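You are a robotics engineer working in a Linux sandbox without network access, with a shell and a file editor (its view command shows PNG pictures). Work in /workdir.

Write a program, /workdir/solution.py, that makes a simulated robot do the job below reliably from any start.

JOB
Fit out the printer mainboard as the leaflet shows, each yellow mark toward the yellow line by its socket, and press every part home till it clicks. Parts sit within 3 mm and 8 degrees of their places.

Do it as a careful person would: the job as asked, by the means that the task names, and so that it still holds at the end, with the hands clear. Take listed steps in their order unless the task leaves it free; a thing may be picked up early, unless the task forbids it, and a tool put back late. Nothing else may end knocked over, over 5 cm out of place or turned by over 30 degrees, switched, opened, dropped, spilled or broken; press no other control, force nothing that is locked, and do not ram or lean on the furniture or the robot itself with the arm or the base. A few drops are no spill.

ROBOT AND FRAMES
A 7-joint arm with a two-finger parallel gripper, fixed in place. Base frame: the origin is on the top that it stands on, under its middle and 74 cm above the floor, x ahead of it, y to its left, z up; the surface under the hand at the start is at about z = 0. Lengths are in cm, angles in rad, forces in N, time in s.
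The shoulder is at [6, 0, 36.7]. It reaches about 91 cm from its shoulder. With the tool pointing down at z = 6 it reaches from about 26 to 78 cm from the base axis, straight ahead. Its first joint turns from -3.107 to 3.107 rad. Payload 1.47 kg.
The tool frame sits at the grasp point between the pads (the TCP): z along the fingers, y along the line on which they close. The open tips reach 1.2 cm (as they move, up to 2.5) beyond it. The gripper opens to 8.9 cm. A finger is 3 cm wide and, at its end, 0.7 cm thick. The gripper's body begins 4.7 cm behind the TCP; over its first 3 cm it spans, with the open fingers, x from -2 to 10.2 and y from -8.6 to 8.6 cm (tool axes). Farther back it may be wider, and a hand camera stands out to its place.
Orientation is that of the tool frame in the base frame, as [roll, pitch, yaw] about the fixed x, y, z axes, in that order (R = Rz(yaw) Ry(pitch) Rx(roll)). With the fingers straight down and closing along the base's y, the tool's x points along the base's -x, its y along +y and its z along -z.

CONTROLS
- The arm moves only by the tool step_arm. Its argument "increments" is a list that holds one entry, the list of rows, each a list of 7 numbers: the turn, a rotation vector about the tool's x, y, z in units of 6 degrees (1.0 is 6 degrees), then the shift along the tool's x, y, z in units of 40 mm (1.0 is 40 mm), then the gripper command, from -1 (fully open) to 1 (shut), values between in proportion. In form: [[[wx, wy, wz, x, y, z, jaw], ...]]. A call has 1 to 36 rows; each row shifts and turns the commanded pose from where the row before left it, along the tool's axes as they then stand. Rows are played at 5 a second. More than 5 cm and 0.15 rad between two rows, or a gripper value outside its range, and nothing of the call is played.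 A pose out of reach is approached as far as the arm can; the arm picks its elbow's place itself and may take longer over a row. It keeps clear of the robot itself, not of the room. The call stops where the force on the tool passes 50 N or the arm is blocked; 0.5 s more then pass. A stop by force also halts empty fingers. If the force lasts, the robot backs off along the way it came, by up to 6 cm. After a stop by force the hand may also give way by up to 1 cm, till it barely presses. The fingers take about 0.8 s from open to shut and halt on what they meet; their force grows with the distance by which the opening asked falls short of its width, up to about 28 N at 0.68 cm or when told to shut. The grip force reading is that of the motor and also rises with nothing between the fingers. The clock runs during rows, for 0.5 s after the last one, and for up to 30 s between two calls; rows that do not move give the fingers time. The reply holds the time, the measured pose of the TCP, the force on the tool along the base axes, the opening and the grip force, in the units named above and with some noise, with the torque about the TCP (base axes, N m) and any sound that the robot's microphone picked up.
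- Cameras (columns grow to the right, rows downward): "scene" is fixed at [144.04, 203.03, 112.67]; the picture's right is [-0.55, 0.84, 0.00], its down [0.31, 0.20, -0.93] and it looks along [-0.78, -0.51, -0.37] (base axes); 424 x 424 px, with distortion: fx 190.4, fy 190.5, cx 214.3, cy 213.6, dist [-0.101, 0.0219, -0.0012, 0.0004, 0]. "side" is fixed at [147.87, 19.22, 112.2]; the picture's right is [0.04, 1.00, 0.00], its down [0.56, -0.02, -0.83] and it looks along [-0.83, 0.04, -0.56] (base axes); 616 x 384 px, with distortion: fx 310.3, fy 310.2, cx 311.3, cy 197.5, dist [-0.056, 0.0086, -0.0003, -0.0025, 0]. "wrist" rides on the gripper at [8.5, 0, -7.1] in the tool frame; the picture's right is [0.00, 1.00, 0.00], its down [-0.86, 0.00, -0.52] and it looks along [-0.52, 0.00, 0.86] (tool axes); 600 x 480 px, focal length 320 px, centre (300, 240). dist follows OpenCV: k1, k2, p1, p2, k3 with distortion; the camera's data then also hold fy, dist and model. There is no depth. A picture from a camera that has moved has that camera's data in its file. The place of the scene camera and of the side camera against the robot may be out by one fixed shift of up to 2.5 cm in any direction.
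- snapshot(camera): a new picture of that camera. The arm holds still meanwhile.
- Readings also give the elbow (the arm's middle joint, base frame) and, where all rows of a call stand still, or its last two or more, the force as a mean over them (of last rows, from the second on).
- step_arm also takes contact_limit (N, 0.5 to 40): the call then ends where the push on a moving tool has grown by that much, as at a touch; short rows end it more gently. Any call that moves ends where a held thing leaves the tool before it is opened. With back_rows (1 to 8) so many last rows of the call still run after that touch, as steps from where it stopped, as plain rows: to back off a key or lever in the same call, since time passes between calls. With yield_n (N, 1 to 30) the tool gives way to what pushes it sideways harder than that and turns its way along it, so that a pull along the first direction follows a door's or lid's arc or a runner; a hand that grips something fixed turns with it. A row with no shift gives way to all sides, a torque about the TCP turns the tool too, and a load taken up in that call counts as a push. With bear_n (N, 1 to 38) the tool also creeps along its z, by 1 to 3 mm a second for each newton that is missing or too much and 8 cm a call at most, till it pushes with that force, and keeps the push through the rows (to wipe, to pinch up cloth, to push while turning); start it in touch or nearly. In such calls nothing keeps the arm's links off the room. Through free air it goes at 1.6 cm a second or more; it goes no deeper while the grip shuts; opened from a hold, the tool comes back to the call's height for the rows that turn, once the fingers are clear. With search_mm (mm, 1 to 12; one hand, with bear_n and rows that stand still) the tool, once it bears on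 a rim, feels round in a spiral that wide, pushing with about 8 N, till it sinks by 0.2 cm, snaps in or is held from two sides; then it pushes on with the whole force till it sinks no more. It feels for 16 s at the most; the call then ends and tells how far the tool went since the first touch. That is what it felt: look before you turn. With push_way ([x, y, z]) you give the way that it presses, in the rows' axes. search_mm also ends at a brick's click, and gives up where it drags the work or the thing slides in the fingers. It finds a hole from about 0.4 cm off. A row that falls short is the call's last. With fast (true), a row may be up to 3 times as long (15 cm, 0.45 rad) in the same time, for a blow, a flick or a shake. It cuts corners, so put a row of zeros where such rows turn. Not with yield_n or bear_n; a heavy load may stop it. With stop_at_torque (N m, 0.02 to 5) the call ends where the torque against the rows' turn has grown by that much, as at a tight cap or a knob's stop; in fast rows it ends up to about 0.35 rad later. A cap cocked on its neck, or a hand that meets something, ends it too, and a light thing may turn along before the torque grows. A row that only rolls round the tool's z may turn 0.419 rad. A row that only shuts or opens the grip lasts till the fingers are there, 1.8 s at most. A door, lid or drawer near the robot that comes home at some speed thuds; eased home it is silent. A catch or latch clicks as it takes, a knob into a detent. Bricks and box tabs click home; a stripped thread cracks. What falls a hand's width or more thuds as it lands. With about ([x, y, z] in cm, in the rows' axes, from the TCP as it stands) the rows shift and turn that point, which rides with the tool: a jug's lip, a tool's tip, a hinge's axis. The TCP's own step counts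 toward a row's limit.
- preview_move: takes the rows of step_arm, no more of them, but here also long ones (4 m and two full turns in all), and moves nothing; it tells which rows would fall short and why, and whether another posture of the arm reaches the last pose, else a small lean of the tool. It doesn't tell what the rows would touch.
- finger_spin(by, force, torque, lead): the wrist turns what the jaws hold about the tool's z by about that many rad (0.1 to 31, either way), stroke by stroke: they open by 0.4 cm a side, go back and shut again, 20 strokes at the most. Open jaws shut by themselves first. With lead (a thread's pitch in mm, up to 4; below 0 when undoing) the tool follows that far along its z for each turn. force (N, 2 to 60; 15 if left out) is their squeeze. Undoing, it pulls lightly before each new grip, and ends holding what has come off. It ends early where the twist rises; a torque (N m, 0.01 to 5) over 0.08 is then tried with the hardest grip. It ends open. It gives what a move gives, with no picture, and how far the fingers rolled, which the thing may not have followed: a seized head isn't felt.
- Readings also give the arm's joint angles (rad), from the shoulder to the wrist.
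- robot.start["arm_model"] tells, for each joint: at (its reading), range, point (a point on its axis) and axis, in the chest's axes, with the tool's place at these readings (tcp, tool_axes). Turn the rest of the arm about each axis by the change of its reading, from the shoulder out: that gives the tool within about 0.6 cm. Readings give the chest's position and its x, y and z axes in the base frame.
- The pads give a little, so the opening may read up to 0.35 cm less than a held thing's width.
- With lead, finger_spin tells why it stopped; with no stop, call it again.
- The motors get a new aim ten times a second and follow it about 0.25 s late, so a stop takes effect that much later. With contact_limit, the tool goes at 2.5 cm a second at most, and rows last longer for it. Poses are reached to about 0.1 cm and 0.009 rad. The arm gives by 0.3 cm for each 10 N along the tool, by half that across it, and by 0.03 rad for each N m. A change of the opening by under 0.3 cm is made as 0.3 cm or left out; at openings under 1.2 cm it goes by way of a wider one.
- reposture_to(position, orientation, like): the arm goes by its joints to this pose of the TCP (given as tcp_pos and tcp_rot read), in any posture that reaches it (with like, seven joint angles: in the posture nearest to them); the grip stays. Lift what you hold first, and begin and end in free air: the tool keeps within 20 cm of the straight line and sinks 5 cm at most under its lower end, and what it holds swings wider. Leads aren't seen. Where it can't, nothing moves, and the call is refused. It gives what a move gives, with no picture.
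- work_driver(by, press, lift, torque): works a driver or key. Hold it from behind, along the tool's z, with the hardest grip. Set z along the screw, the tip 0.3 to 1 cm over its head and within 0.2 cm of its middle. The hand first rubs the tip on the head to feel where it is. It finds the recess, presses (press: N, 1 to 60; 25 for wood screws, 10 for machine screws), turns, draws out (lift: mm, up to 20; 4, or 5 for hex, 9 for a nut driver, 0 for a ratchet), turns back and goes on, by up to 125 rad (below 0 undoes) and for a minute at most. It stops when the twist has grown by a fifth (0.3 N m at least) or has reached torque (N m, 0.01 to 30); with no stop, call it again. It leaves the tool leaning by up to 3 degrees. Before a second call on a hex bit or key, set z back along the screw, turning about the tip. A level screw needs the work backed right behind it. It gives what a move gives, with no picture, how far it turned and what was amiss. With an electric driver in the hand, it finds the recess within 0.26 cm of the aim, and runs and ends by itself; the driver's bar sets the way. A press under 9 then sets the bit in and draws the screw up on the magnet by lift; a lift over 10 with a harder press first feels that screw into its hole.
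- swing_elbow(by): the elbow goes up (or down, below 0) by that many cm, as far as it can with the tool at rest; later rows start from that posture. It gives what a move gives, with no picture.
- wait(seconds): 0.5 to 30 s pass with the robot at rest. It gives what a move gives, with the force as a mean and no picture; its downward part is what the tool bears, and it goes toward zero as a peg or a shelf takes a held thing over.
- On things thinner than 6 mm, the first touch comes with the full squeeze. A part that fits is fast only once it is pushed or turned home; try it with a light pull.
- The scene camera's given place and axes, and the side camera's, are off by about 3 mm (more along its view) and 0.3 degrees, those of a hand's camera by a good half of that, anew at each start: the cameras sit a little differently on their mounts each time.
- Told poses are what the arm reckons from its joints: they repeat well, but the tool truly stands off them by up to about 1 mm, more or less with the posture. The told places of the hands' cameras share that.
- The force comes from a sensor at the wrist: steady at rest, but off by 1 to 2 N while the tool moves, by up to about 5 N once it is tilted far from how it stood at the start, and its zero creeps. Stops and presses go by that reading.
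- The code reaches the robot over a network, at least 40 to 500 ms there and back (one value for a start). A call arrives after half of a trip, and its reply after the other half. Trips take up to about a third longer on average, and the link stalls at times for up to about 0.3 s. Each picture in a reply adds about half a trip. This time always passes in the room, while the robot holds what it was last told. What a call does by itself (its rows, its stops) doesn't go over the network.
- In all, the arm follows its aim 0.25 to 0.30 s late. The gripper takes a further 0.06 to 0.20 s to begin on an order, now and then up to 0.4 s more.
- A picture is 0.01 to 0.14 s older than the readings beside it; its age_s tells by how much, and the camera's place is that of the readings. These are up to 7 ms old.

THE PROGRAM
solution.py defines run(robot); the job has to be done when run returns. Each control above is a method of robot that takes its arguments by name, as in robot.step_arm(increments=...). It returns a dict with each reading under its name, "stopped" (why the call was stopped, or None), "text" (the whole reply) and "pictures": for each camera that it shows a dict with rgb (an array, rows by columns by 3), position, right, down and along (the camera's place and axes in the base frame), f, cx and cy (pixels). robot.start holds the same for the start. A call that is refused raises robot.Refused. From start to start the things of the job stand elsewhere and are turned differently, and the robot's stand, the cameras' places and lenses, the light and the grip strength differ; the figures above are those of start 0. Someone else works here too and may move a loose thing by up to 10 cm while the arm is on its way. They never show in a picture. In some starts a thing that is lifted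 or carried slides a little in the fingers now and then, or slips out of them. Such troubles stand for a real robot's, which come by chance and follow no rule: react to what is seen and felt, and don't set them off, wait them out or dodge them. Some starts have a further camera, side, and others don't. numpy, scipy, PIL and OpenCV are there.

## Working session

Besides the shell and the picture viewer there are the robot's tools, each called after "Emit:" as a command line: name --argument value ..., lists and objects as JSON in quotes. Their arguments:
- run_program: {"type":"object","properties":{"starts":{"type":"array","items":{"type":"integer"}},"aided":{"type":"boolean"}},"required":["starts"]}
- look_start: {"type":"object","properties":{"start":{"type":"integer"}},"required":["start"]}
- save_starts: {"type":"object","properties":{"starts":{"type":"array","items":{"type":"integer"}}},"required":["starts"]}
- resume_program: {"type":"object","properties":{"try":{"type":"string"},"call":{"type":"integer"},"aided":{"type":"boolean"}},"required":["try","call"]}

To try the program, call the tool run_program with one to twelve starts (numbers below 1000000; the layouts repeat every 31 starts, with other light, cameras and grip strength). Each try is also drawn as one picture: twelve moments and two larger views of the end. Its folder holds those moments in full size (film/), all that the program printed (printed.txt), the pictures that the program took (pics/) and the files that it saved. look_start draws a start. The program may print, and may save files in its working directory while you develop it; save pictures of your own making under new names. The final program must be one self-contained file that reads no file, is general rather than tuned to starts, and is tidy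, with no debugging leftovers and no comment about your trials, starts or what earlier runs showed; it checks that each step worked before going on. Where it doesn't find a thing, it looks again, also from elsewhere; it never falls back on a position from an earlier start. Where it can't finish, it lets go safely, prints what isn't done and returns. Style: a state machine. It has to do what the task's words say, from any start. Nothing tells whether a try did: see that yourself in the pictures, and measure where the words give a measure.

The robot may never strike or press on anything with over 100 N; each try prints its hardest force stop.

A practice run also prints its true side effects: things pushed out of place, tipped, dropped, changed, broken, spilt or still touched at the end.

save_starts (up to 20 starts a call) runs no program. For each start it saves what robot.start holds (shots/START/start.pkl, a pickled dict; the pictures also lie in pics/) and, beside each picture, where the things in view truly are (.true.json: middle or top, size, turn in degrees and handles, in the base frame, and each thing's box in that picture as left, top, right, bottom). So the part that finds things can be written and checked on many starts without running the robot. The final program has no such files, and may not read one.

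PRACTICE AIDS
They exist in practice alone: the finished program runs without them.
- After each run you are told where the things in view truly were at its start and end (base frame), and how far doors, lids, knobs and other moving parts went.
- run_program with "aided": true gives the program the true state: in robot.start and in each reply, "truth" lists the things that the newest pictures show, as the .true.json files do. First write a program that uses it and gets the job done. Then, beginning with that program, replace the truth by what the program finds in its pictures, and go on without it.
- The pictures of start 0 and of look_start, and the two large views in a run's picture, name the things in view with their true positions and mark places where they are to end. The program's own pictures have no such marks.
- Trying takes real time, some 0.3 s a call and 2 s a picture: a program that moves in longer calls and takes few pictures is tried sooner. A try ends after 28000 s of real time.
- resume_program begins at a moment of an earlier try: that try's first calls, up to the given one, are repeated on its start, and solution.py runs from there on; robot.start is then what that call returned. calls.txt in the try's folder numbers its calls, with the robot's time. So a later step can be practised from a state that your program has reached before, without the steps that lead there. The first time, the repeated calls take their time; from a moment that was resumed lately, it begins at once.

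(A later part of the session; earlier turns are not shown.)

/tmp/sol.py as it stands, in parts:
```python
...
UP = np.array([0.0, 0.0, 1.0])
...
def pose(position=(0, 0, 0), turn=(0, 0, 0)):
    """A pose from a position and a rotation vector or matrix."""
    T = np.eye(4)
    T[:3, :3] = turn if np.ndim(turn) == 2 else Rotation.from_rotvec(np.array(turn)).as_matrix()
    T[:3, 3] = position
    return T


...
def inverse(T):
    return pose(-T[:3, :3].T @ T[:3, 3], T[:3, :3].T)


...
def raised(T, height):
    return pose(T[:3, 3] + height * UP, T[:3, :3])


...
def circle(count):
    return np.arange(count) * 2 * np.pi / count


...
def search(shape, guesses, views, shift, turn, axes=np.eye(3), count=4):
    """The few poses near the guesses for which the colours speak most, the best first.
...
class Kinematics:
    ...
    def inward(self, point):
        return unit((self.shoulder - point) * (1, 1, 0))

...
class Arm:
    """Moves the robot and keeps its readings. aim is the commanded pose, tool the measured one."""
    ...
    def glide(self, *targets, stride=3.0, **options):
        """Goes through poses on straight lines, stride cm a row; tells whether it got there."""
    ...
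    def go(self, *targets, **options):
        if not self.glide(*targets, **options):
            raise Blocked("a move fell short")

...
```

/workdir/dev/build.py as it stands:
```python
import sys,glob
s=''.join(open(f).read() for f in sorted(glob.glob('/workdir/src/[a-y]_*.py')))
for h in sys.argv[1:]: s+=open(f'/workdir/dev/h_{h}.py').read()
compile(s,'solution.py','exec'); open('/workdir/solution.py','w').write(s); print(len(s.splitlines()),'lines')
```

```bash
cd /workdir && cat dev/pushes.py dev/h_exp.py dev/sum.py dev/seg.py dev/lib.py; python3 dev/pushes.py 011_start7:0 011_start7:1 011_start7:6 011_start7:7 011_start7:8 011_start7:9 011_start7:10 011_start7:11 011_start7:12 011_start7:13
```

```text
import sys,re
# pushes.py run:part ... : z:Fz(lateral) of each push, with sideways travel
for a in sys.argv[1:]:
    r,p=a.split(':'); on=False; rows=[]
    for l in open(f'/workdir/runs/{r}/log.txt'):
        if l.startswith('>'): on=f'({p},' in l and l.split()[1] in('insert','press'); st=l.split()[1]; rows=[]; continue
        if not on: continue
        m=re.match(r'\s+#(\d+) (\w+) t(\d+) \[(.*?)\] F (\[.*?\]) o (\S+)',l)
        if m: rows.append(([float(x) for x in m.group(4).split()],eval(m.group(5)),m.group(1)))
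        if l.startswith('  push'):
            w=l.split(); sh=float(w[1].replace('RIM','')); z0=rows[-1][0][2]-sh
            k=next((i for i,q in enumerate(rows) if q[1][2]>2 and i>2),len(rows))-1; x0,y0,_=rows[k][0]
            s=' '.join('%.2f:%.0f'%(q[0][2]-z0,q[1][2])+('(%.2f,%.2f)'%(q[0][0]-x0,q[0][1]-y0) if abs(q[0][0]-x0)+abs(q[0][1]-y0)>.12 else '') for q in rows[k:])
            print(a[9:],st[:3],'#'+rows[k][2],s.replace('0.','.'),'Fxy',rows[-1][1][:2],'*' if w[3]=='True' else ''); rows=[]

def run(robot):
    arm=Arm(robot); arm.jaw=1.0
    base=raised(arm.tool,-1.05); inward=arm.kinematics.inward(base[:3,3]); side=np.cross(UP,inward); zero=arm.force
    def trial(x,y,yaw,gain,wig=0):
        target=base@pose((x,y,0),(0,0,yaw)); arm.go(raised(target,1.0)); arm.go(raised(target,.8)); arm.go(raised(target,.75))
        aside,force=np.zeros(3),np.zeros(3); s=''
        for depth in np.arange(.45,-2,-.2):
            aside+=0.008*force*(1,1,0); T=pose(aside+gain*max(force[2],0)*inward+depth*UP)@target
            arm.glide(*[T@pose((wig*np.cos(a),wig*np.sin(a),0)) for a in circle(4) if wig and force[2]>2],T,pressing=True)
            force=arm.force-zero; h=(arm.tool-target)[2,3]; s+=' %.2f:%.0f'%(h,force[2])
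            if h<.36 or force[2]>15 or arm.clicked: break
        o=(inverse(base)@arm.tool)[:2,3]; s+=' Fr%.1f Ft%.1f up'%(force@inward,force@side); T=arm.tool
        for u in (0,.25,.5):
            arm.glide(raised(T,u),pressing=True); s+=' %.2f:%.1f'%((arm.tool-target)[2,3],(arm.force-zero)[2])
        print(('%.2f %.2f y%.2f g%.3f w%.1f'%(*o,yaw,gain,wig)+s).replace('0.','.'))
        return arm.clicked
    for t in [(0,0,0,.014),(0,0,0,.026),(.08,0,0,.026),(-.08,0,0,.026),(0,.08,0,.026),(0,-.08,0,.026),(.16,0,0,.026),(-.16,0,0,.026),(0,.16,0,.026),(0,-.16,0,.026),(0,0,.04,.026),(0,0,-.04,.026),(0,0,0,.04),(0,0,0,.026,.3)]:
        if trial(*t): break
import sys,re
# one line per part: states and outcomes
for r in sys.argv[1:]:
    print('==',r); line=''; cur=None; st=''; t=''
    for l in open(r+'/log.txt'):
        m=re.search(r' t(\d+) ',l)
        if m: t=m.group(1)
        if l.startswith('>'):
            st=l.split()[1]; m=re.search(r"\((\d+), '(.{4})",l); n=0
            if m and st not in('next_part',) and m.group(1)!=cur: cur=m.group(1); line+=f' |{cur}:'
            if st in('locate','press','after_slip','after_block','seek_kit','review','set_down','nudge'): line+=' '+st
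        elif l.startswith('  push'): w=l.split(); line+=' '+w[1]+('*' if w[3]=='True' else '')
        elif l.startswith('  held'):
            w=l.split(); line+=' h'+w[1]+('' if float(w[2][1:])>.55 else '?')+('!' if 'SLID' in l else '')
        elif l.startswith('  true'):
            w=[float(x) for x in re.findall(r'-?\d+\.?\d*',l)]
            if max(map(abs,w[:3]))>.2 or w[3:]>[3]: line+=' T'+l.strip()[5:].replace(' tilt ','')
        elif l.startswith('!!'): line+=' '+l.strip()
        elif 'its limit' in l: line+=' FORCE'+re.search(r'at (\d+) N',l).group(1)
        elif l.startswith('Trace'): line+=' CRASH'
    line+=' t'+t; print(re.sub(r'( \S+| !! no plan locate)\1{2,}',lambda m:m.group(1)+'x%d'%(len(m.group(0))//len(m.group(1))),line).replace('0.','.'))
import sys,re
# seg.py run part [from to] : compact log of one part
r,p=sys.argv[1],sys.argv[2]; on=False; out=[]
for l in open(r+'/log.txt'):
    if l.startswith('>'):
        on=f'({p},' in l
        if on: out.append('\n>'+l.split()[1])
        continue
    if not on: continue
    m=re.match(r'\s+#(\d+) (\w+) t(\d+) (\[.*?\]) F (\[.*?\]) o (\S+) j ((?:\S+ ){7})(.*)',l)
    if m:
        st=[o for o in out if o.startswith('\n>')][-1][2:]
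        if st in('insert','press','grip','set_down','let_go') or m.group(8).strip(): out.append(f" #{m.group(1)}{m.group(4)}{m.group(5).replace(',','')}"+(f'o{m.group(6)}' if st=='grip' else '')+m.group(8).strip()[:60])
    elif 'snap' in l: out.append(' '+l.strip().replace(' snap ','s'))
    else: out.append(' |'+l.strip())
s=''.join(out).replace('-0.00','0').replace('0.00','0').replace(' 0.',' .').replace('-0.','-.').replace('[0.','[.').split('\n')
print('\n'.join(s[int(sys.argv[3]):int(sys.argv[4])] if len(sys.argv)>3 else s))
import sys,pickle,time,glob,os
_src=''.join(open(f).read() for f in sorted(glob.glob('/workdir/src/[a-y]_*.py')))
open('/tmp/sol.py','w').write(_src); sys.path.insert(0,'/tmp')
from sol import *
import sol
np.set_printoptions(suppress=True,precision=3,linewidth=200)
NAMES={'plug-in relay':0,'stepper driver':1,'teal radio module':2,'purple processor module':3,'blue fuse':4,'red fuse':5,'menu wheel':6,'screen module':7,'green terminal plug':8}
def tool(s): return pose(s['tcp_pos'],Rotation.from_euler('xyz',s['tcp_rot']).as_matrix())
def load(f,mount=None):
    d=pickle.load(open(f,'rb')); s=d.get('state',d)
    T=tool(s); pic=d['pictures']['wrist']; r=[x for x in OLD if x in f]
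    if r:
        dd,e=OLD[r[0]]; C=camera_pose(pic); T=pose(C[:3,3]-dd,pose(turn=-np.radians(e))[:3,:3]@C[:3,:3])@inverse(NOM); mount=NOM@mount
    v=View(pic,T,NOM if mount is None else mount,s['opening']); v.d=d; v.s=s; v.name=f; return v
_a=0.5431
NOM=pose((8.51,0,-7.05),np.array([[0,1,0],[-np.cos(_a),0,-np.sin(_a)],[-np.sin(_a),0,np.cos(_a)]]).T)
OLD={'010_start31':([-0.056,-0.028,-0.02],[-0.061,0.156,0.069]),'010_start36':([-0.089,0.029,-0.023],[0.042,0.071,-0.086]),'010_start59':([0.055,-0.053,-0.006],[0.102,0.012,-0.015])}
RGB=np.array([cv2.cvtColor(np.float32([[[h,(a+b)/2*(p<180),min(1,(c+d)/2)]]]),cv2.COLOR_HSV2RGB)[0,0]*255 for h,p,a,b,c,d in PAINTS.values()])
def draw(v,items,s=2,gamma=1):
    im=cv2.resize((255*(v.rgb[:,:,::-1].clip(0,255)/255)**gamma).astype(np.uint8),None,fx=s,fy=s,interpolation=cv2.INTER_CUBIC)
    for sh,T in items:
        for p in v.project(apply(inverse(v.camera)@T,v.outline(sh,T)[0]))[0]:
            cv2.circle(im,tuple(((p+.5)*s).astype(int).tolist()),1,(255,255,0),-1)
    return im
def crop(v,sh,T,n=200,items=None):
    c,d=v.project(apply(inverse(v.camera)@T,sh.centre)); r=(sh.radius+.5)*v.focal/d; s=n/2/r
    M=np.array([[s,0,n/2-s*c[0]],[0,s,n/2-s*c[1]]])
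    im=cv2.warpAffine(v.rgb[:,:,::-1].clip(0,255).astype(np.uint8),M,(n,n),flags=cv2.INTER_CUBIC)
    for sh,T in items or [(sh,T)]:
        for p in v.project(apply(inverse(v.camera)@T,v.outline(sh,T)[0]))[0]:
            cv2.circle(im,tuple((M@np.r_[p,1]).round().astype(int).tolist()),1,(255,255,0),-1)
    return im
def label(im,t):
    im=np.ascontiguousarray(im); cv2.putText(im,t,(2,12),0,.42,(0,0,0),3); cv2.putText(im,t,(2,12),0,.42,(255,255,255),1); return im
def tile(ims,cols,out='/tmp/m.png'):
    ims=list(ims)
    while len(ims)%cols: ims.append(ims[0]*0)
    cv2.imwrite(out,np.vstack([np.hstack(ims[i:i+cols]) for i in range(0,len(ims),cols)]))
RESTS=[(0,-21.8,8.5,0),(1,16,8.5,0),(1,21.8,8.5,0),(1,27.6,8.5,90),(1,21.8,1.5,-90),(1,27.6,1.5,0),(2,16,1.5,0),(3,-16,5.5,90),(4,-21.8,1.5,90),(5,-21.8,-5.5,0),(7,19,-5.5,0),(8,-27.6,8.5,0),(8,-27.6,1.5,90),(8,-27.6,-5.5,0)]
def true_kit(start):
    import json
    for f in glob.glob(f'/workdir/shots/{start%31}/pics/*.true.json'):
        d=json.load(open(f)); d=d if isinstance(d,list) else d.get('things',d)
        for t in d:
            if t['name']=='screen module': return level(*t['centre'][:2],0,np.radians(t['yaw']))@pose((-19,5.5,0))
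            if t['name']=='plug-in relay': return level(*t['centre'][:2],0,np.radians(t['yaw']))@pose((21.8,-8.5,0))
if os.path.exists('/tmp/m.png'): os.remove('/tmp/m.png')
def reload(f,look=True):
    """a harness snapshot as the job saw it"""
    d=pickle.load(open(f,'rb')); v=load(f,d['mount']); v.rgb*=d['gains']
    kinds=[k for k in KINDS for _ in k.sockets]; v.kind=kinds[d['part']] if d['part'] is not None else None
    def things(B): return [(foam_shape(k),B@F[0]) for k,F in zip(kinds,d['foams']) if F]+[(k.shape,B@P) for i,(k,P) in enumerate(zip(kinds,d['places'])) if P is not None and i!=d['part']]
    B=d['kit']; M=B@d.get('board',np.eye(4)); rest=[(TRAY,B)]+things(B); v.balance(rest+[(MAINBOARD,M)]); v.expect(rest)
    if look and len(v.outline(MAINBOARD,M)[0])>25: M,v.edges=fit(MAINBOARD,level(*M[:2,3],0,heading(M)),[v],(0.2,0.2,0.04,0.001,0.001,0.01),(14,8,4,2))
    v.expect(rest+[(MAINBOARD,M)]); v.kit=B; v.board=M; return v
7:0 ins #49 .55:3 .50:5 .44:9 .41:11 .32:12 .27:15 .23:17 .18:20 -.10:16 Fxy [-0.9, 1.2] *
7:1 ins #79 .18:1 .17:4 .16:8 .15:11 .14:14 .01:17 Fxy [-3.7, 2.4] *
7:6 ins #211 .59:3 .52:6 .48:9 .44:12 .29:13 -.07:10 Fxy [-0.7, 1.2] *
7:7 ins #236 .64:3 .60:5 .53:7 .52:12 .51:16 .50:21 .46:23 .38:26 .35:29 .34:33 Fxy [-6.3, 2.3] 
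7:7 pre #256 .55:2 .55:5 .55:9 .54:14 .54:17 .53:20 Fxy [-4.9, 1.9] 
7:7 ins #275 .68:4 .65:5 .58:9 .55:12 .51:15 .51:20 .48:23 .45:25 .42:29 .40:33 Fxy [-6.3, 3.9] 
7:7 pre #295 .52:0 .52:5 .51:9 .51:13 .50:17 .49:20 Fxy [-5.3, 3.0] 
7:7 ins #333 .65:3 .58:6 .58:11 .57:15 .56:18 .54:19 .51:24 .49:27 .46:31 .46:35 Fxy [-6.9, 3.2] 
7:7 pre #353 .53:0 .47:4 .47:8 .46:11 .46:14 .45:18 .44:22 Fxy [-5.1, 1.8] 
7:7 ins #402 .63:4 .55:7 .55:9 .54:13 .53:17 .52:20 .47:23 .44:28 .43:29 .40:33 Fxy [-6.4, 4.4] 
7:7 ins #441 .64:3 .58:6 .53:9 .51:12 .48:17 .44:18 .31:20 .24:24 -.09:18 Fxy [-0.8, 0.0] *
7:8 ins #469 .52:3 .48:5 .43:8 .42:11 .25:14 .22:16 .19:18 -.11:16 Fxy [-1.6, 0.1] *
7:9 ins #496 .55:2 .42:5 .33:7 .24:9 .20:10 -.08:9 Fxy [-0.9, -0.3] *
7:10 ins #582 .36:1 .17:4 .16:10 .15:14 .15:16 .13:21 .00:22 Fxy [-3.2, 2.1] *
7:11 ins #608 .65:4 .61:6 .56:11 .55:15 .55:18 .55:22 .54:26 .54:29 .53:33 Fxy [-5.3, 2.7] 
7:11 ins #648 .54:2 .47:4 .39:6 .38:10 .38:14 .37:18 .35:22 .35:26 .34:30 .33:33 Fxy [-6.3, 2.2] 
7:11 ins #689 .63:4 .57:7 .55:9 .55:14 .54:18 .51:22 .50:26 .49:30 .49:33 Fxy [-5.1, 3.0] 
7:11 ins #729 .56:3 .53:5 .51:10 .51:14 .51:18 Fxy [-4.2, 2.1] 
7:11 ins #738 .78:0 .64:4 .62:7 .61:12 .61:15 Fxy [-3.2, 1.3] 
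7:11 ins #745 .76:0 .59:3(-.11,.10) .59:8(-.11,.10) .59:10(-.09,.10) .59:15(-.10,.10) Fxy [-2.1, 0.6] 
7:11 ins #752 .75:1 .69:3 .57:6 .51:10(-.07,-.06) .48:13(-.08,-.06) .47:18 .46:22(-.06,-.06) .32:20(-.06,-.06) .27:25(-.06,-.06) -.05:21 Fxy [-0.8, 0.9] *
7:12 ins #781 .56:3 .49:4 .44:8 .39:11 .38:12 .24:13 .20:16 -.08:15 Fxy [-2.5, 1.5] *
7:13 ins #808 .58:4 .51:6 .49:8 .46:10 .43:15 .41:16 .27:18 .23:20 -.07:17 Fxy [-1.9, 0.9] *
```

```bash
cd /workdir && python3 dev/sum.py runs/011_* | cut -c1-220 | head -150
```

```text
== runs/011_start1
 seek_kit |0: h-.06 -.04* |1: h-.04 .02* |2: T[-.03 -.06 .28]1 h-.14! RIM.28 T[.06 -.03 .45]1 h.32! RIM1.06 T[-.34 -.00 -.06]1 h-.36! RIM.54 -.00* |3: h.01 .06* |4: T[.07 -.06 .24]0 h-.31! RIM.13 T[.03 -.03 .45]0 h.34! R
== runs/011_start12
 seek_kit |0: h.07? .47 locate T[-.35 -.01 -.39]90 h-.01? -.07 press -.68 locate !! no plan locatex12 t722
== runs/011_start26
 seek_kit |0: h-.07 -.06* |1: h.07 .02* |2: h-.04 .06* |3: h.09 .05* |4: h-.01 .02* |5: h.01 .06* |6: h-.01 RIM.54 -.16* |7: h.03 -.03* |8: h.07? -.11* |9: h.00? -.09* locate |10: locate set_down locate locate set_down l
== runs/011_start5
 seek_kit |0: h.07 -.06* |1: h-.07 .05* |2: h-.08 .01* |3: h.06 .01* |4: h-.00 .04* |5: h-.24? .06* press .10 |6: h-.01 .47 locate set_down locate set_down locate set_down locate set_down locate set_down locate set_down 
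== runs/011_start6
 seek_kit |0: h-.10? .52 locate !! Slipped() after_slip locatex5 T[-.35 -.02 -.38]90 h.02? -.04 press -1.42 locate !! no plan locatex7 t524
== runs/011_start7
 seek_kit |0: h-.01 -.10* |1: h.01 .01* |2: h.03 .05* |3: h.02 .04* |4: h.01 .03* |5: h.02 .08* |6: h.00 -.07* |7: h.02 .34 press RIM.53 .40 press RIM.49 locate .46 press RIM.44 locate .40 locate h.05 -.09* |8: h.01 -.11
== runs/011_start8
 seek_kit |0: h-.08 -.08* |1: !! Slipped() after_slip locate !! no plan locatex14 t544
== runs/011_start9
 seek_kit |0: h-.06? -.05* |1: h-.02 .03* |2: h.00 .00* |3: h.02 .02* |4: h.04 .01* |5: h-.22? .00* |6: h-.01 .42 locate set_down locate set_down locate set_down locate set_down locate set_down locate set_down locate set
```

```bash
cd /workdir && python3 dev/seg.py runs/011_start7 7 | grep -E '^>(insert)' | cut -c1-1100; echo; python3 dev/seg.py runs/011_start7 11 | grep -E '^>(insert|approach)' | cut -c1-900 | head -4;  python3 dev/seg.py runs/011_start7 0 | grep -E '^>(insert)' | cut -c1-1100
```

```text
>insert #234[.21 .03 7.49][.0 -.4 -.2] #235[.27 .01 7.22][.1 -.2 .2] #236[.21 .05 7.09][-1.2 .6 3.4] #237[.18 .04 7.05][-1.3 .2 5.1] #238[.14 .05 6.98][-.6 .3 7.3] #239[.16 .05 6.97][-2.0 1.3 11.9] #240[.17 .04 6.96][-2.9 1.5 15.7] #241[.18 .04 6.95][-5.0 2.8 20.7] #242[.21 .02 6.91][-4.4 3.2 23.4] #243[.26 .04 6.83][-5.3 2.9 26.4] #244[.27 .03 6.80][-5.2 2.5 28.9] #245[.29 .03 6.79][-6.3 2.3 32.7] |push .34 click False F [-6.30 2.30 32.70] off [-.04 .02 -.34]
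>insert #273[.25 .06 7.58][.0 -.3 -.1] #274[.20 .09 7.26][.0 -.5 .3] #275[.20 .06 7.15][-1.0 .2 4.1] #276[.21 .06 7.12][-.2 .2 5.4] #277[.17 .07 7.05][-1.2 1.3 9.2] #278[.17 .07 7.02][-1.4 .6 11.5] #279[.13 .05 6.98][-2.7 .3 15.2] #280[.13 .05 6.98][-3.4 2.6 19.8] #281[.14 .04 6.95][-4.5 2.6 23.2] #282[.19 .04 6.92][-4.8 2.3 25.0] #283[.21 .04 6.89][-5.8 4.0 29.1] #284[.22 .03 6.87][-6.3 3.9 33.1] |push .40 click False F [-6.30 3.90 33.10] off [.02 -.02 -.40]
>insert #331[.45 .07 7.43][.5 -.1 .1] #332[.38 .03 7.25][.4 -.1 .3] #333[.34 .04 7.06][-.6 .6 3.4] #334[.35 .01 6.99][-.4 .9 6.2] #335[.36 .02 6.99][-2.6 2.4 11.2] #336[.37 .01 6.98][-3.8 2.3 15.1] #337[.37 0 6.97][-4.3 1.8 18.4] #338[.38 0 6.95][-2.7 1.5 19.0] #339[.36 .03 6.92][-4.8 2.9 23.6] #340[.37 .03 6.90][-6.1 2.9 27.4] #341[.39 .03 6.87][-5.7 3.5 30.9] #342[.41 .02 6.87][-6.9 3.2 35.0] |push .46 click False F [-6.90 3.20 35.00] off [-.03 -.01 -.46]
>insert #400[.42 .04 7.54][.4 -.5 .2] #401[.38 0 7.24][.0 -.4 .3] #402[.34 -.02 7.06][-.4 .9 4.2] #403[.32 -.03 6.98][-.7 1.1 6.8] #404[.33 -.03 6.98][-1.3 1.7 8.9] #405[.34 -.03 6.97][-2.4 1.7 12.6] #406[.34 -.03 6.96][-4.3 2.9 17.4] #407[.36 -.03 6.95][-3.8 3.6 20.3] #408[.38 -.05 6.90][-4.5 3.1 23.3] #409[.39 -.05 6.87][-5.5 3.3 27.7] #410[.39 -.05 6.86][-5.6 2.4 29.3] #411[.41 -.03 6.83][-6.4 4.4 33.4] |push .40 click False F [-6.40 4.40 33.40] off [.06 .03 -.40]
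>insert #439[.44 -.05 7.55][-.1 -.3 .2] #440[.41 0 7.21][.2 -.3 .4] #441[.34 -.01 7.08][.2 .9 3.2] #442[.35 -.01 7.02][.4 1.0 5.6] #443[.35 0 6.97][-.8 1.5 9.2] #444[.35 -.01 6.95][-1.3 1.4 12.2] #445[.36 0 6.92][-3.5 2.2 16.8] #446[.35 -.03 6.88][-2.9 1.9 18.4] #447[.37 -.01 6.75][-3.0 1.4 19.7] #448[.36 -.02 6.68][-4.5 2.2 24.2] #449[.40 -.01 6.35][-.8 .0 18.1]{'heard': 'snap'} |push -.09 click True F [-.80 0 18.10] off [-.01 0 .09]

>approach |plan socket [.69 -4.55 3.39] close [0 1 0] tip [0 .34 .46] lean 0 0 w 2.23 [1.00 1.00] fall 0 cost .73 #597s86 |kit d [-.10 .10 -.21] b [.05 .07 .01 -.05] |sight e0.95 c0.92 g12.6 d [.14 -.13 0 0 0 0] at [19.09 -5.53 2.44 0 0 0]
>insert #606[.87 -4.25 7.48][-.1 -.3 .3] #607[.87 -4.26 7.26][.1 -.2 .5] #608[.76 -4.36 7.04][-.3 1.6 4.5] #609[.76 -4.37 7.00][.3 .5 5.7] #610[.77 -4.38 6.95][-2.0 1.7 11.3] #611[.78 -4.38 6.94][-2.0 2.3 15.0] #612[.78 -4.38 6.94][-2.9 2.7 17.6] #613[.79 -4.39 6.94][-4.2 2.6 21.5] #614[.80 -4.39 6.93][-5.1 2.5 25.6] #615[.81 -4.39 6.93][-5.0 3.1 28.7] #616[.82 -4.39 6.92][-5.3 2.7 32.9] |push .53 click False F [-5.30 2.70 32.90] off [.02 -.08 -.53]
>approach |plan socket [.82 -4.64 3.38] close [0 1 0] tip [0 .34 .46] lean 39 0 w 2.23 [1.00 1.00] fall 0 cost 1.81
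>insert #646[.87 -4.36 8.12][-.1 -.3 .2] #647[.87 -4.36 7.44][.0 -.2 .5] #648[.82 -4.38 7.18][.1 .7 2.0] #649[.85 -4.39 7.11][.6 1.9 3.9] #650[.83 -4.38 7.03][-1.2 1.4 6.3] #651[.84 -4.37 7.02][-.9 1.8 9.5] #652[.84 -4.36 7.02][-2.7 2.9 14.2] #653[.85 -4.36 7.01][-3.7 2.5 18.3] #654[.85 -4.35 6.99][-4.5 2.2 21.9] #655[.87 -4.36 6.99][-4.7 3.4 25.5] #656[.87 -4.36 6.98][-5.5 2.6 29.5] #657[.88 -4.37 6.97][-6.3 2.2 33.3] |push .33 click False F [-6.30 2.20 33.30] off [-.03 -.05 -.33]
>insert #47[-5.93 4.50 7.29][.2 .0 .0] #48[-5.80 4.40 6.90][.2 .4 -.1] #49[-5.82 4.47 6.76][-.5 .1 3.2] #50[-5.83 4.46 6.71][-.7 .5 4.9] #51[-5.85 4.48 6.65][-2.5 1.0 8.8] #52[-5.85 4.48 6.62][-2.6 1.1 10.7] #53[-5.82 4.49 6.53][-1.8 1.0 12.2] #54[-5.82 4.49 6.48][-3.0 2.2 15.2] #55[-5.83 4.49 6.44][-3.1 1.7 16.7] #56[-5.83 4.49 6.39][-4.5 2.6 20.2] #57[-5.82 4.50 6.11][-.9 1.2 16.3]{'heard': 'snap'} |push -.10 click True F [-.90 1.20 16.30] off [-.01 .05 .10]
```

```bash
cd /workdir && cat runs/012_start6/printed.txt runs/013_start5/printed.txt; grep -h "push" runs/011_*/log.txt | awk '{print}' | head -60 | cut -c1-100
```

```text
.04 .07 y.00 g.014 w.0 .61:5 .56:8 .56:11 .56:17 Fr3.9 Ft1.0 up .63:1.9 .81:.4 1.04:.4
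.00 .05 y.00 g.026 w.0 .58:5 .53:6 .53:11 .53:15 Fr2.4 Ft1.1 up .57:2.0 .81:.2 1.00:.1
.06 .09 y.00 g.026 w.0 .58:5 .58:8 .57:11 .57:15 Fr2.4 Ft.8 up .61:2.2 .80:.2 1.03:.2
-.05 .08 y.00 g.026 w.0 .58:5 .54:6 .49:10 .47:13 .38:15 Fr1.2 Ft1.2 up .40:1.4 .65:2.5 .88:.3
-.01 .08 y.00 g.026 w.0 .61:4 .56:5 .51:10 .46:12 .44:16 Fr1.1 Ft-.7 up .55:3.9 .66:1.3 .91:.2
.01 .03 y.00 g.026 w.0 .57:5 .53:7 .51:11 .50:13 .50:17 Fr2.0 Ft1.3 up .56:2.8 .73:.1 .95:.3
.16 -.01 y.00 g.026 w.0 .58:3 .58:7 .58:11 .58:15 Fr2.6 Ft.3 up .58:1.1 .81:.2 1.04:.0
-.15 .03 y.00 g.026 w.0 .57:4 .52:6 .49:10 .47:12 .44:16 Fr1.3 Ft-.3 up .57:3.1 .67:1.3 .93:.2
.05 .05 y.00 g.026 w.0 .59:4 .55:6 .54:10 .54:14 .54:18 Fr1.1 Ft-.1 up .58:2.1 .77:.1 1.00:.2
.01 -.17 y.00 g.026 w.0 .57:3 .57:7 .57:11 .57:15 Fr2.3 Ft-.9 up .57:.8 .80:.1 1.05:-.1
.00 .03 y.04 g.026 w.0 .60:4 .52:7 .51:9 .51:14 .50:17 Fr1.9 Ft.8 up .57:3.1 .76:.0 .97:.2
-.01 -.00 y-.04 g.026 w.0 .79:10 .78:13 .77:16 Fr2.0 Ft1.7 up .77:3.3 .98:.2 1.18:.2
-.03 .01 y.00 g.040 w.0 .76:9 .76:12 .76:16 Fr-.3 Ft-.1 up .77:3.7 .91:1.0 1.15:.2
-.04 .04 y.00 g.026 w.3 .75:10 .69:10 .57:12 .54:18 Fr3.1 Ft.8 up .54:3.7 .62:-.1 .96:.5
.03 -.00 y.00 g.014 w.0 .58:3 .50:5 .50:10 .50:12 .49:16 Fr5.3 Ft-.4 up .53:1.4 .70:.0 .97:.0
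.01 -.02 y.00 g.026 w.0 .58:2 .51:4 .51:9 .50:11 .50:13 .49:17 Fr4.0 Ft-.6 up .52:1.6 .70:-.1 .94:-.1
.06 .04 y.00 g.026 w.0 .51:1 .51:3 .51:7 .50:10 .50:14 .48:16 Fr2.6 Ft.2 up .52:2.2 .73:.0 .97:.0
-.07 -.02 y.00 g.026 w.0 .60:2 .49:5 .44:6 .39:9 .36:11 Fr1.0 Ft-.4 up .44:2.8 .61:.6 .83:.0
-.01 .01 y.00 g.026 w.0 .54:3 .49:5 .49:6 .49:10 .48:13 .48:17 Fr3.7 Ft-.8 up .51:2.0 .66:.1 .93:.1
-.01 -.01 y.00 g.026 w.0 .56:3 .48:4 .48:7 .47:11 .47:14 .46:16 Fr1.8 Ft1.6 up .51:2.4 .68:.0 .93:-.1
.17 -.00 y.00 g.026 w.0 .48:1 .48:4 .48:7 .48:10 .47:14 .47:16 Fr2.4 Ft.8 up .48:1.5 .67:.3 1.00:.2
-.09 -.03 y.00 g.026 w.0 .53:3 .48:4 .45:7 .41:9 .40:11 .34:14 Fr2.9 Ft-.3 up .44:2.3 .57:1.0 .78:.2
-.01 .04 y.00 g.026 w.0 .50:2 .49:5 .42:6 .42:11 .41:14 .40:16 Fr1.7 Ft-1.4 up .47:2.2 .62:.5 .94:.3
.05 -.17 y.00 g.026 w.0 .49:0 .48:4 .48:6 .48:10 .47:12 .49:16 Fr3.4 Ft-.3 up .47:.7 .73:.0 1.03:.2
.02 -.00 y.04 g.026 w.0 .58:2 .48:4 .46:7 .46:10 .45:13 .45:17 Fr2.6 Ft.6 up .49:2.5 .66:.1 .95:.3
-.05 .01 y-.04 g.026 w.0 .52:3 .46:5 .41:8 .39:10 .39:14 .38:16 Fr1.6 Ft.3 up .40:4.1 .61:.7 .85:.1
-.03 .00 y.00 g.040 w.0 .58:2 .49:4 .43:6 .41:11 .41:11 .41:14 .40:17 Fr1.3 Ft.4 up .45:2.1 .62:.3 .86:.1
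-.02 .02 y.00 g.026 w.3 .57:2 .47:5 .42:8 .36:9 Fr-.4 Ft-.8 up .44:2.6 .61:.5 .83:.2
  push -0.04 click True F [-1.90 0.70 18.40] off [0.01 0.01 0.04]
  push 0.02 click True F [-4.00 2.60 25.50] off [0.00 0.01 -0.02]
  push RIM0.28 click False F [-2.70 3.00 17.50] off [0.00 -0.02 -0.28]
  push RIM1.06 click False F [-2.80 0.90 14.70] off [0.10 -0.06 -1.06]
  push RIM0.54 click False F [-2.50 4.00 15.00] off [-0.04 -0.01 -0.54]
  push -0.00 click True F [-0.80 -2.10 4.70] off [0.07 0.10 0.00]
  push 0.06 click True F [-2.80 2.50 16.30] off [0.01 0.02 -0.06]
  push RIM0.13 click False F [-2.50 0.90 15.20] off [0.00 0.05 -0.13]
  push RIM1.12 click False F [-3.40 2.40 17.60] off [0.10 0.06 -1.12]
  push RIM0.58 click False F [-2.60 1.90 14.90] off [0.00 -0.01 -0.58]
  push -0.06 click True F [-2.50 1.20 21.70] off [0.09 0.05 0.06]
  push 0.04 click True F [-2.90 1.70 16.70] off [-0.01 0.03 -0.04]
  push -0.07 click True F [-1.00 -0.10 11.50] off [-0.01 0.03 0.07]
  push 0.27 click False F [-6.60 3.40 33.50] off [-0.11 -0.01 -0.27]
  push -0.02 click True F [-1.80 1.30 18.60] off [0.02 -0.01 0.02]
  push -0.09 click True F [-1.10 0.20 19.50] off [0.07 0.02 0.09]
  push -0.08 click True F [-2.90 1.50 18.50] off [0.03 -0.01 0.08]
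  push RIM0.83 click False F [-0.70 1.60 15.20] off [-0.05 -0.11 -0.83]
  push -0.08 click True F [-2.50 2.30 20.70] off [0.02 0.05 0.08]
  push -0.03 click True F [-0.20 -0.20 11.10] off [0.03 -0.07 0.03]
  push 0.23 click False F [-1.80 0.10 3.80] off [0.18 -0.03 -0.15]
  push -0.03 click True F [-0.10 -0.30 14.40] off [0.07 0.02 0.03]
  push -0.07 click True F [-0.70 0.60 16.00] off [0.00 0.03 0.08]
  push -0.03 click True F [-2.70 1.20 17.20] off [0.04 0.02 0.03]
  push 0.47 click False F [-5.30 -1.70 34.10] off [0.03 -0.01 -0.47]
  push -0.07 click False F [-5.00 -1.60 32.60] off [0.03 0.04 0.07]
  push -0.68 click False F [1.30 0.40 0.20] off [0.03 -0.10 0.68]
  push -0.06 click True F [-2.30 1.20 22.20] off [0.04 0.01 0.07]
  push 0.02 click True F [-4.20 2.40 15.50] off [0.01 -0.02 -0.02]
  push 0.06 click True F [-5.30 3.40 17.80] off [-0.06 0.00 -0.06]
  push 0.05 click True F [-3.20 0.90 15.50] off [0.01 0.07 -0.05]
  push 0.02 click True F [-5.10 3.90 24.80] off [-0.01 0.05 -0.02]
  push 0.06 click True F [-4.90 3.90 27.10] off [-0.04 -0.00 -0.06]
  push RIM0.54 click False F [-3.50 3.20 17.70] off [0.03 0.01 -0.54]
  push -0.16 click True F [-0.20 -0.40 15.90] off [-0.04 0.04 0.16]
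  push -0.03 click True F [-1.80 1.40 18.20] off [0.04 0.02 0.03]
  push -0.11 click True F [-3.00 0.30 18.20] off [-0.01 0.03 0.11]
  push -0.09 click True F [-2.20 1.20 17.40] off [0.02 -0.02 0.09]
  push -0.04 click True F [-0.70 1.40 14.80] off [0.04 -0.01 0.04]
  push -0.05 click True F [-1.70 0.40 18.60] off [0.01 -0.00 0.05]
  push -0.02 click True F [-2.40 1.10 12.60] off [0.07 -0.03 0.02]
  push 0.17 click True F [-0.70 0.50 12.20] off [0.09 0.04 -0.14]
  push -0.08 click True F [-1.70 0.50 11.40] off [-0.00 0.02 0.08]
  push -0.06 click True F [-2.00 -2.30 22.10] off [0.05 0.01 0.06]
  push 0.05 click True F [1.00 1.10 1.60] off [-0.12 -0.03 -0.05]
  push 0.01 click True F [-1.80 -3.80 18.20] off [-0.07 -0.02 -0.01]
  push 0.01 click True F [-1.40 -5.60 26.60] off [-0.03 0.04 -0.01]
  push 0.04 click True F [-2.50 -6.00 23.50] off [-0.02 -0.00 -0.04]
  push 0.06 click True F [-2.30 -5.80 22.50] off [-0.04 0.01 -0.07]
  push 0.10 click False F [-3.20 -6.80 38.10] off [0.11 0.01 -0.10]
  push 0.47 click False F [-3.00 -6.40 32.10] off [-0.02 -0.01 -0.47]
  push 0.52 click False F [-3.80 3.40 32.00] off [0.05 0.03 -0.52]
  push -0.04 click False F [-3.80 3.00 32.80] off [0.02 0.07 0.04]
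  push -1.42 click False F [0.10 0.00 -0.50] off [-0.46 -0.38 1.42]
  push -0.10 click True F [-0.90 1.20 16.30] off [-0.01 0.05 0.10]
  push 0.01 click True F [-3.70 2.40 17.10] off [-0.02 -0.00 -0.01]
  push 0.05 click True F [-4.90 3.80 27.30] off [0.03 0.00 -0.05]
  push 0.04 click True F [-2.80 2.80 14.80] off [-0.01 0.03 -0.04]
  push 0.03 click True F [-1.70 1.70 14.90] off [0.01 -0.01 -0.03]
  push 0.08 click True F [-3.10 2.10 17.80] off [-0.02 0.02 -0.08]
```

```bash
cd /workdir && cat > dev/h_exp.py <<'EOF'

def run(robot):
    arm=Arm(robot); arm.jaw=1.0
    base=raised(arm.tool,-1.05); inward=arm.kinematics.inward(base[:3,3]); side=np.cross(UP,inward); zero=arm.force
    def trial(x,y,wig,n,gain=.028):
        target=base@pose((x,y,0)); arm.go(raised(target,1.0)); arm.go(raised(target,.8)); arm.go(raised(target,.75))
        o0=(inverse(base)@arm.tool)[:2,3]
        aside,force=np.zeros(3),np.zeros(3); s=''
        for depth in np.arange(.45,-2,-.2):
            aside+=0.008*force*(1,1,0); T=pose(aside+gain*max(force[2],0)*inward+depth*UP)@target
            arm.glide(*[T@pose((wig*np.cos(a),wig*np.sin(a),0)) for a in circle(n) if wig and force[2]>4],T,pressing=True)
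            force=arm.force-zero; h=(arm.tool-target)[2,3]; s+=' %.2f:%.0f'%(h,force[2])
            if h<.36 or force[2]>17 or arm.clicked: break
        o=(inverse(base)@arm.tool)[:2,3]; s+=' Fr%.0f Ft%.0f'%(force@inward,force@side); T=arm.tool
        for u in (0,.25,.5): arm.glide(raised(T,u),pressing=True)
        print(('%.2f %.2f w%.2f/%d'%(*o0,wig,n)+s+' end %.2f %.2f'%tuple(o)).replace('0.','.'))
        return arm.clicked
    if trial(0,0,0,4): return
    for w,n in((.2,4),(.35,4),(.3,8)):
        for x,y in [(0,0),(.1,0),(-.1,0),(0,.1),(0,-.1),(.2,0),(-.2,0),(0,.2),(0,-.2)]:
            if trial(x,y,w,n): return
EOF
python3 dev/build.py exp; grep -n "#23[2-5] \|#60[4-7] " runs/011_start7/log.txt | cut -c1-80; sed -n '233,236p' runs/011_start7/calls.txt | cut -c1-100
```

```text
1526 lines
398:   #232 wait t318 [0.31 0.10 9.59] F [0.1, -0.3, 0.0] o 1.21 j -0.2 0.4 -0.3
399:   #233 snap 34
405:   #234 step t319 [0.21 0.03 7.49] F [0.0, -0.4, -0.2] o 1.21 j -0.2 0.5 -0.
406:   #235 step t320 [0.27 0.01 7.22] F [0.1, -0.2, 0.2] o 1.21 j -0.2 0.5 -0.3
1000:   #604 wait t807 [0.91 -4.14 9.60] F [0.2, -0.2, 0.2] o 2.2 j -0.5 0.4 0.0
1001:   #605 snap 87
1007:   #606 step t808 [0.87 -4.25 7.48] F [-0.1, -0.3, 0.3] o 2.2 j -0.5 0.4 0.
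1008:   #607 step t810 [0.87 -4.26 7.26] F [0.1, -0.2, 0.5] o 2.2 j -0.5 0.4 0.0
233 317.8 s snapshot
234 319.3 s step_arm
235 320.4 s step_arm
236 321.3 s step_arm
```

Emit:
resume_program --try "011_start7" --call 234

```text
start 7: the program ran to its end; ended at 744 s after 333 calls; force stops 0; side effects: main processor is still touched; picture: runs/014_start7/film.png
truly, at the start (base frame, cm): stepper driver middle [30.0, -32.5, 2.9], turned -180.0 degrees; stepper driver middle [24.2, -32.5, 2.9], turned -180.0 degrees; stepper driver middle [24.2, -25.5, 2.9], turned 90.0 degrees; plug-in relay middle [67.8, -32.5, 3.0], turned -180.0 degrees; red fuse middle [67.8, -18.5, 2.8], turned -180.0 degrees; blue fuse middle [67.8, -25.5, 2.8], turned -90.0 degrees; purple processor module middle [62.0, -29.4, 2.7], turned -90.0 degrees; teal radio module middle [30.0, -25.5, 2.6], turned -180.0 degrees; green terminal plug middle [73.6, -32.5, 3.0], turned -180.0 degrees; green terminal plug middle [73.6, -25.5, 3.0], turned -90.0 degrees; green terminal plug middle [73.6, -18.4, 3.0], turned -180.0 degrees; screen module middle [27.0, -18.5, 2.6], turned -180.0 degrees; menu wheel middle [28.8, -12.2, 0.8], turned 17.0 degrees; printer mainboard middle [46.0, -24.0, 2.8], turned -180.0 degrees; mainboard kit board middle [46.0, -25.5, 1.3], turned -180.0 degrees; mainboard leaflet middle [40.4, -50.1, 13.3], turned 179.0 degrees
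truly, at the end (base frame, cm): stepper driver middle [37.3, -28.8, 3.9], turned 180.0 degrees; stepper driver middle [42.9, -28.8, 3.9], turned -180.0 degrees; stepper driver middle [40.1, -28.8, 3.9], turned 180.0 degrees; stepper driver middle [45.7, -28.8, 3.9], turned -180.0 degrees; stepper driver middle [48.5, -28.8, 3.9], turned -180.0 degrees; plug-in relay middle [51.9, -28.6, 3.9], turned -179.0 degrees; red fuse middle [67.8, -18.6, 2.8], turned -180.0 degrees; purple processor module middle [46.0, -23.8, 4.7], turned -180.0 degrees; teal radio module middle [38.7, -24.2, 3.6], turned -180.0 degrees; green terminal plug middle [73.6, -32.6, 3.0], turned -180.0 degrees; green terminal plug middle [73.6, -25.6, 3.0], turned -90.0 degrees; green terminal plug middle [73.6, -18.5, 3.0], turned -180.0 degrees; screen module middle [27.0, -18.6, 2.6], turned -180.0 degrees; menu wheel middle [28.8, -12.2, 0.8], turned 17.0 degrees; printer mainboard middle [46.1, -24.2, 2.8], turned -180.0 degrees; mainboard kit board middle [46.0, -25.6, 1.3], turned -180.0 degrees
-.02 -.04 w.00/4 .66:5 .60:8 .58:10 .55:13 .53:17 .51:18 Fr2 Ft-0 end .01 -.04
.01 .00 w.20/4 .66:5 .59:8 .56:10 .54:14 .52:17 .50:21 Fr3 Ft-0 end .01 -.05
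.13 -.02 w.20/4 .64:4 .57:6 .56:10 .54:14 .52:18 Fr3 Ft-0 end .06 -.05
-.10 .01 w.20/4 .64:5 .60:5 .55:10 .48:11 .43:14 .38:17 Fr2 Ft-0 end .00 .00
.03 .07 w.20/4 .63:5 .59:6 .51:10 .48:14 .44:15 .39:17 .31:21 Fr3 Ft-1 end -.02 .04
.00 -.11 w.20/4 .65:4 .57:6 .51:9 .49:13 .48:17 .47:18 Fr0 Ft0 end .00 -.05
.17 .06 w.20/4 .57:3 .56:7 .55:12 .53:13 .51:18 Fr2 Ft1 end .13 .01
-.20 -.03 w.20/4 .63:5 .55:6 .51:10 .48:11 .43:14 .33:16 Fr0 Ft-0 end -.09 -.03
.05 .17 w.20/4 .62:4 .54:7 .49:10 .47:11 .45:16 .44:19 Fr3 Ft-1 end .01 .04
.04 -.21 w.20/4 .64:4 .56:5 .51:10 .51:11 .51:15 .49:19 Fr1 Ft0 end .02 -.07
-.05 -.05 w.35/4 .61:5 .54:7 .50:10 .48:12 .47:16 .36:17 .31:21 Fr3 Ft0 end -.06 .00
.08 .01 w.35/4 .55:4 .54:7 .53:10 .51:12 .49:17 .47:19 Fr1 Ft1 end .01 .02
-.12 .06 w.35/4 .65:4 .54:6 .49:9 .45:11 .37:12 .35:17 Fr1 Ft-0 end .01 .01
.00 .09 w.35/4 .62:5 .55:7 .52:10 .47:11 .40:16 .35:16 Fr0 Ft-0 end .01 .01
-.04 -.14 w.35/4 .64:4 .57:6 .52:9 .51:12 .49:15 .47:19 Fr1 Ft1 end .01 .00
.26 -.05 w.35/4 .57:2 .56:7 .54:12 .51:12 .49:16 .48:21 Fr3 Ft2 end .06 .03
-.19 .06 w.35/4 .63:6 .56:6 .52:8 .48:12 .38:12 .33:17 Fr1 Ft0 end -.09 -.01
.04 .05 w.35/4 .58:4 .53:8 .49:11 .45:12 .39:14 .35:19 Fr3 Ft-1 end -.03 .05
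.01 -.23 w.35/4 .61:3 .61:7 .48:8 .43:12 .39:13 .36:17 .29:18 Fr0 Ft1 end -.05 -.07
.03 .03 w.30/8 .64:4 .59:6 .51:8 .47:11 .44:16 .32:16 Fr-0 Ft0 end -.01 .00
.08 .01 w.30/8 .61:4 .55:6 .51:8 .50:13 .47:16 .35:18 Fr2 Ft0 end .02 .01
-.13 -.03 w.30/8 .60:4 .52:6 .50:8 .45:13 .34:13 Fr-0 Ft-0 end -.02 -.05
.01 .06 w.30/8 .62:4 .54:6 .49:10 .48:12 .42:16 .31:16 Fr0 Ft-0 end -.01 .05
.02 -.14 w.30/8 .63:3 .59:6 .51:8 .46:12 .39:15 .34:16 Fr0 Ft1 end .04 -.02
.15 .01 w.30/8 .58:4 .57:6 .49:11 .46:12 .45:17 .42:19 Fr2 Ft1 end .09 .00
-.26 -.03 w.30/8 .60:4 .60:6 .47:9 .43:11 .33:13 Fr-0 Ft-0 end -.06 .02
-.07 .26 w.30/8 .58:5 .50:7 .46:11 .44:11 .35:14 Fr1 Ft-1 end .04 .11
.03 -.14 w.30/8 .59:2 .59:7 .55:11 .55:15 .55:17 Fr-1 Ft0 end .05 -.22
```

```bash
cd /workdir && sed -i 's/for w,n in((.2,4),(.35,4),(.3,8)):/for w,n in((.3,8),(.42,8)):/' dev/h_exp.py && python3 dev/build.py exp
```

```text
1526 lines
```

Emit:
resume_program --try "011_start7" --call 606

```text
start 7: the program ran to its end; ended at 1093 s after 213 calls; force stops 0; side effects: main display is still touched; picture: runs/015_start7/film.png
truly, at the start (base frame, cm): stepper driver middle [30.0, -32.5, 2.9], turned -180.0 degrees; stepper driver middle [24.2, -32.5, 2.9], turned -180.0 degrees; stepper driver middle [24.2, -25.5, 2.9], turned 90.0 degrees; plug-in relay middle [67.8, -32.5, 3.0], turned -180.0 degrees; red fuse middle [67.8, -18.5, 2.8], turned -180.0 degrees; blue fuse middle [67.8, -25.5, 2.8], turned -90.0 degrees; purple processor module middle [62.0, -29.4, 2.7], turned -90.0 degrees; teal radio module middle [30.0, -25.5, 2.6], turned -180.0 degrees; green terminal plug middle [73.6, -32.5, 3.0], turned -180.0 degrees; green terminal plug middle [73.6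, -25.5, 3.0], turned -90.0 degrees; green terminal plug middle [73.6, -18.4, 3.0], turned -180.0 degrees; screen module middle [27.0, -18.5, 2.6], turned -180.0 degrees; menu wheel middle [28.8, -12.2, 0.8], turned 17.0 degrees; printer mainboard middle [46.0, -24.0, 2.8], turned -180.0 degrees; mainboard kit board middle [46.0, -25.5, 1.3], turned -180.0 degrees; mainboard leaflet middle [40.4, -50.1, 13.3], turned 179.0 degrees
truly, at the end (base frame, cm): stepper driver middle [37.2, -28.7, 3.9], turned 180.0 degrees; stepper driver middle [42.8, -28.7, 3.9], turned -180.0 degrees; stepper driver middle [40.0, -28.7, 3.9], turned -180.0 degrees; stepper driver middle [45.6, -28.7, 3.9], turned -180.0 degrees; stepper driver middle [48.4, -28.7, 3.9], turned -180.0 degrees; plug-in relay middle [51.8, -28.5, 3.9], turned -179.0 degrees; red fuse middle [51.8, -24.1, 3.7], turned 180.0 degrees; blue fuse middle [51.8, -19.7, 3.7], turned -180.0 degrees; purple processor module middle [45.9, -24.1, 3.7], turned -180.0 degrees; teal radio module middle [38.6, -24.1, 3.6], turned -180.0 degrees; green terminal plug middle [73.6, -32.6, 3.0], turned -180.0 degrees; green terminal plug middle [73.6, -25.6, 3.0], turned -90.0 degrees; green terminal plug middle [73.6, -18.5, 3.0], turned -180.0 degrees; screen module middle [45.3, -19.5, 4.5], turned 180.0 degrees; menu wheel middle [38.2, -19.7, 4.0], turned -128.0 degrees; printer mainboard middle [46.0, -24.1, 2.8], turned -180.0 degrees
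-.01 .00 w.00/4 .63:3 .54:7 .53:9 .49:12 .45:16 .35:17 Fr1 Ft-1 end .02 -.10
-.02 .03 w.30/8 .60:4 .56:5 .50:11 .46:11 .43:16 .30:18 Fr2 Ft1 end .03 -.11
.16 -.10 w.30/8 .60:4 .54:7 .51:8 .48:12 .41:16 .29:15 Fr1 Ft-1 end .04 -.11
-.11 .04 w.30/8 .61:4 .54:5 .44:8 .41:12 .37:12 .29:15 Fr1 Ft-0 end .02 -.08
.03 .13 w.30/8 .60:4 .53:6 .46:8 .42:12 .34:14 Fr1 Ft-1 end .03 -.06
-.01 -.08 w.30/8 .60:4 .55:6 .50:8 .42:12 .37:13 .31:15 Fr1 Ft0 end .04 -.11
.17 -.04 w.30/8 .58:3 .57:7 .57:10 .56:13 .56:19 Fr3 Ft-1 end .26 .01
-.18 -.02 w.30/8 .54:3 .54:7 .50:8 .41:12 .30:12 Fr-1 Ft-1 end -.07 -.06
-.04 .21 w.30/8 .55:3 .55:8 .55:11 .55:12 .55:17 .55:19 Fr-0 Ft-0 end .06 .27
-.02 -.20 w.30/8 .61:3 .51:6 .45:9 .42:13 .40:14 .29:16 Fr1 Ft1 end -.02 -.16
-.01 .01 w.42/8 .57:3 .53:5 .42:9 .36:10 .31:12 Fr2 Ft-2 end .03 -.05
.13 .02 w.42/8 .58:3 .52:6 .45:9 .42:12 .31:14 Fr2 Ft1 end .03 -.04
-.09 .02 w.42/8 .58:3 .53:5 .44:9 .35:9 Fr-1 Ft-1 end -.06 -.06
.04 .12 w.42/8 .57:4 .53:6 .44:10 .34:10 Fr1 Ft-1 end -.06 -.01
.02 -.10 w.42/8 .57:4 .48:4 .40:9 .36:13 .31:14 Fr1 Ft-0 end -.00 -.08
.21 .05 w.42/8 .53:2 .52:7 .42:11 .41:13 .35:15 Fr3 Ft1 end .05 -.07
-.17 -.04 w.42/8 .56:2 .55:7 .45:8 .32:9 Fr-1 Ft-1 end -.09 -.04
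-.03 .24 w.42/8 .54:3 .54:8 .40:10 .31:11 Fr1 Ft-2 end .01 .00
.02 -.22 w.42/8 .54:3 .54:7 .42:8 .40:13 .37:16 .25:14 Fr-1 Ft0 end -.04 -.10
```

```bash
cd /workdir && cat > dev/bias.py <<'EOF'
import sys,re,numpy as np,collections
D=collections.defaultdict(list)
for r in sys.argv[1:]:
    for l in open(r+'/log.txt'):
        if l.startswith('>'):
            st=l.split()[1]; m=re.search(r"\((\d+), '(.{4})",l); k=m and m.group(2); n=0
        elif l.startswith('  plan'): y=np.array(re.search(r'close \[(.*?)\]',l).group(1).split(),float)
        elif l.startswith('  push') and st=='insert':
            n+=1
            if n==1 and 'True' in l:
                o=np.array(re.search(r'off \[(.*?)\]',l).group(1).split(),float); x=np.cross(y,[0,0,-1])
                D[k].append(np.r_[(o[0]*x+o[1]*y)[:2],o[:2],-o[2]])
for k,v in D.items(): v=np.array(v); print(k,len(v),'part',v.mean(0)[:2].round(2),v.std(0)[:2].round(2),'tool',v.mean(0)[2:].round(2),v.std(0)[2:].round(2))
EOF
python3 dev/bias.py runs/011_*
```

```text
rela 6 part [0.02 0.  ] [0.02 0.03] tool [ 0.01  0.01 -0.07] [0.03 0.03 0.02]
step 23 part [-0.01  0.01] [0.04 0.02] tool [-0.02  0.    0.03] [0.03 0.03 0.02]
radi 2 part [0.02 0.02] [0.   0.02] tool [-0.02  0.02 -0.07] [0.   0.02 0.  ]
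blue 3 part [0.01 0.02] [0.02 0.04] tool [ 0.02  0.01 -0.1 ] [0.04 0.02 0.01]
red  3 part [-0.01  0.02] [0.   0.01] tool [ 0.02 -0.01 -0.08] [0.01 0.   0.  ]
menu 3 part [ 0.03 -0.01] [0.01 0.03] tool [ 0.03  0.01 -0.04] [0.01 0.03 0.03]
scre 2 part [-0.02 -0.04] [0.01 0.04] tool [ 0.02 -0.04 -0.04] [0.01 0.04 0.01]
term 9 part [-0.01  0.03] [0.03 0.02] tool [ 0.03  0.02 -0.03] [0.03 0.02 0.07]
proc 2 part [-0.02  0.01] [0.02 0.01] tool [ 0.02  0.01 -0.06] [0.02 0.01 0.03]
```

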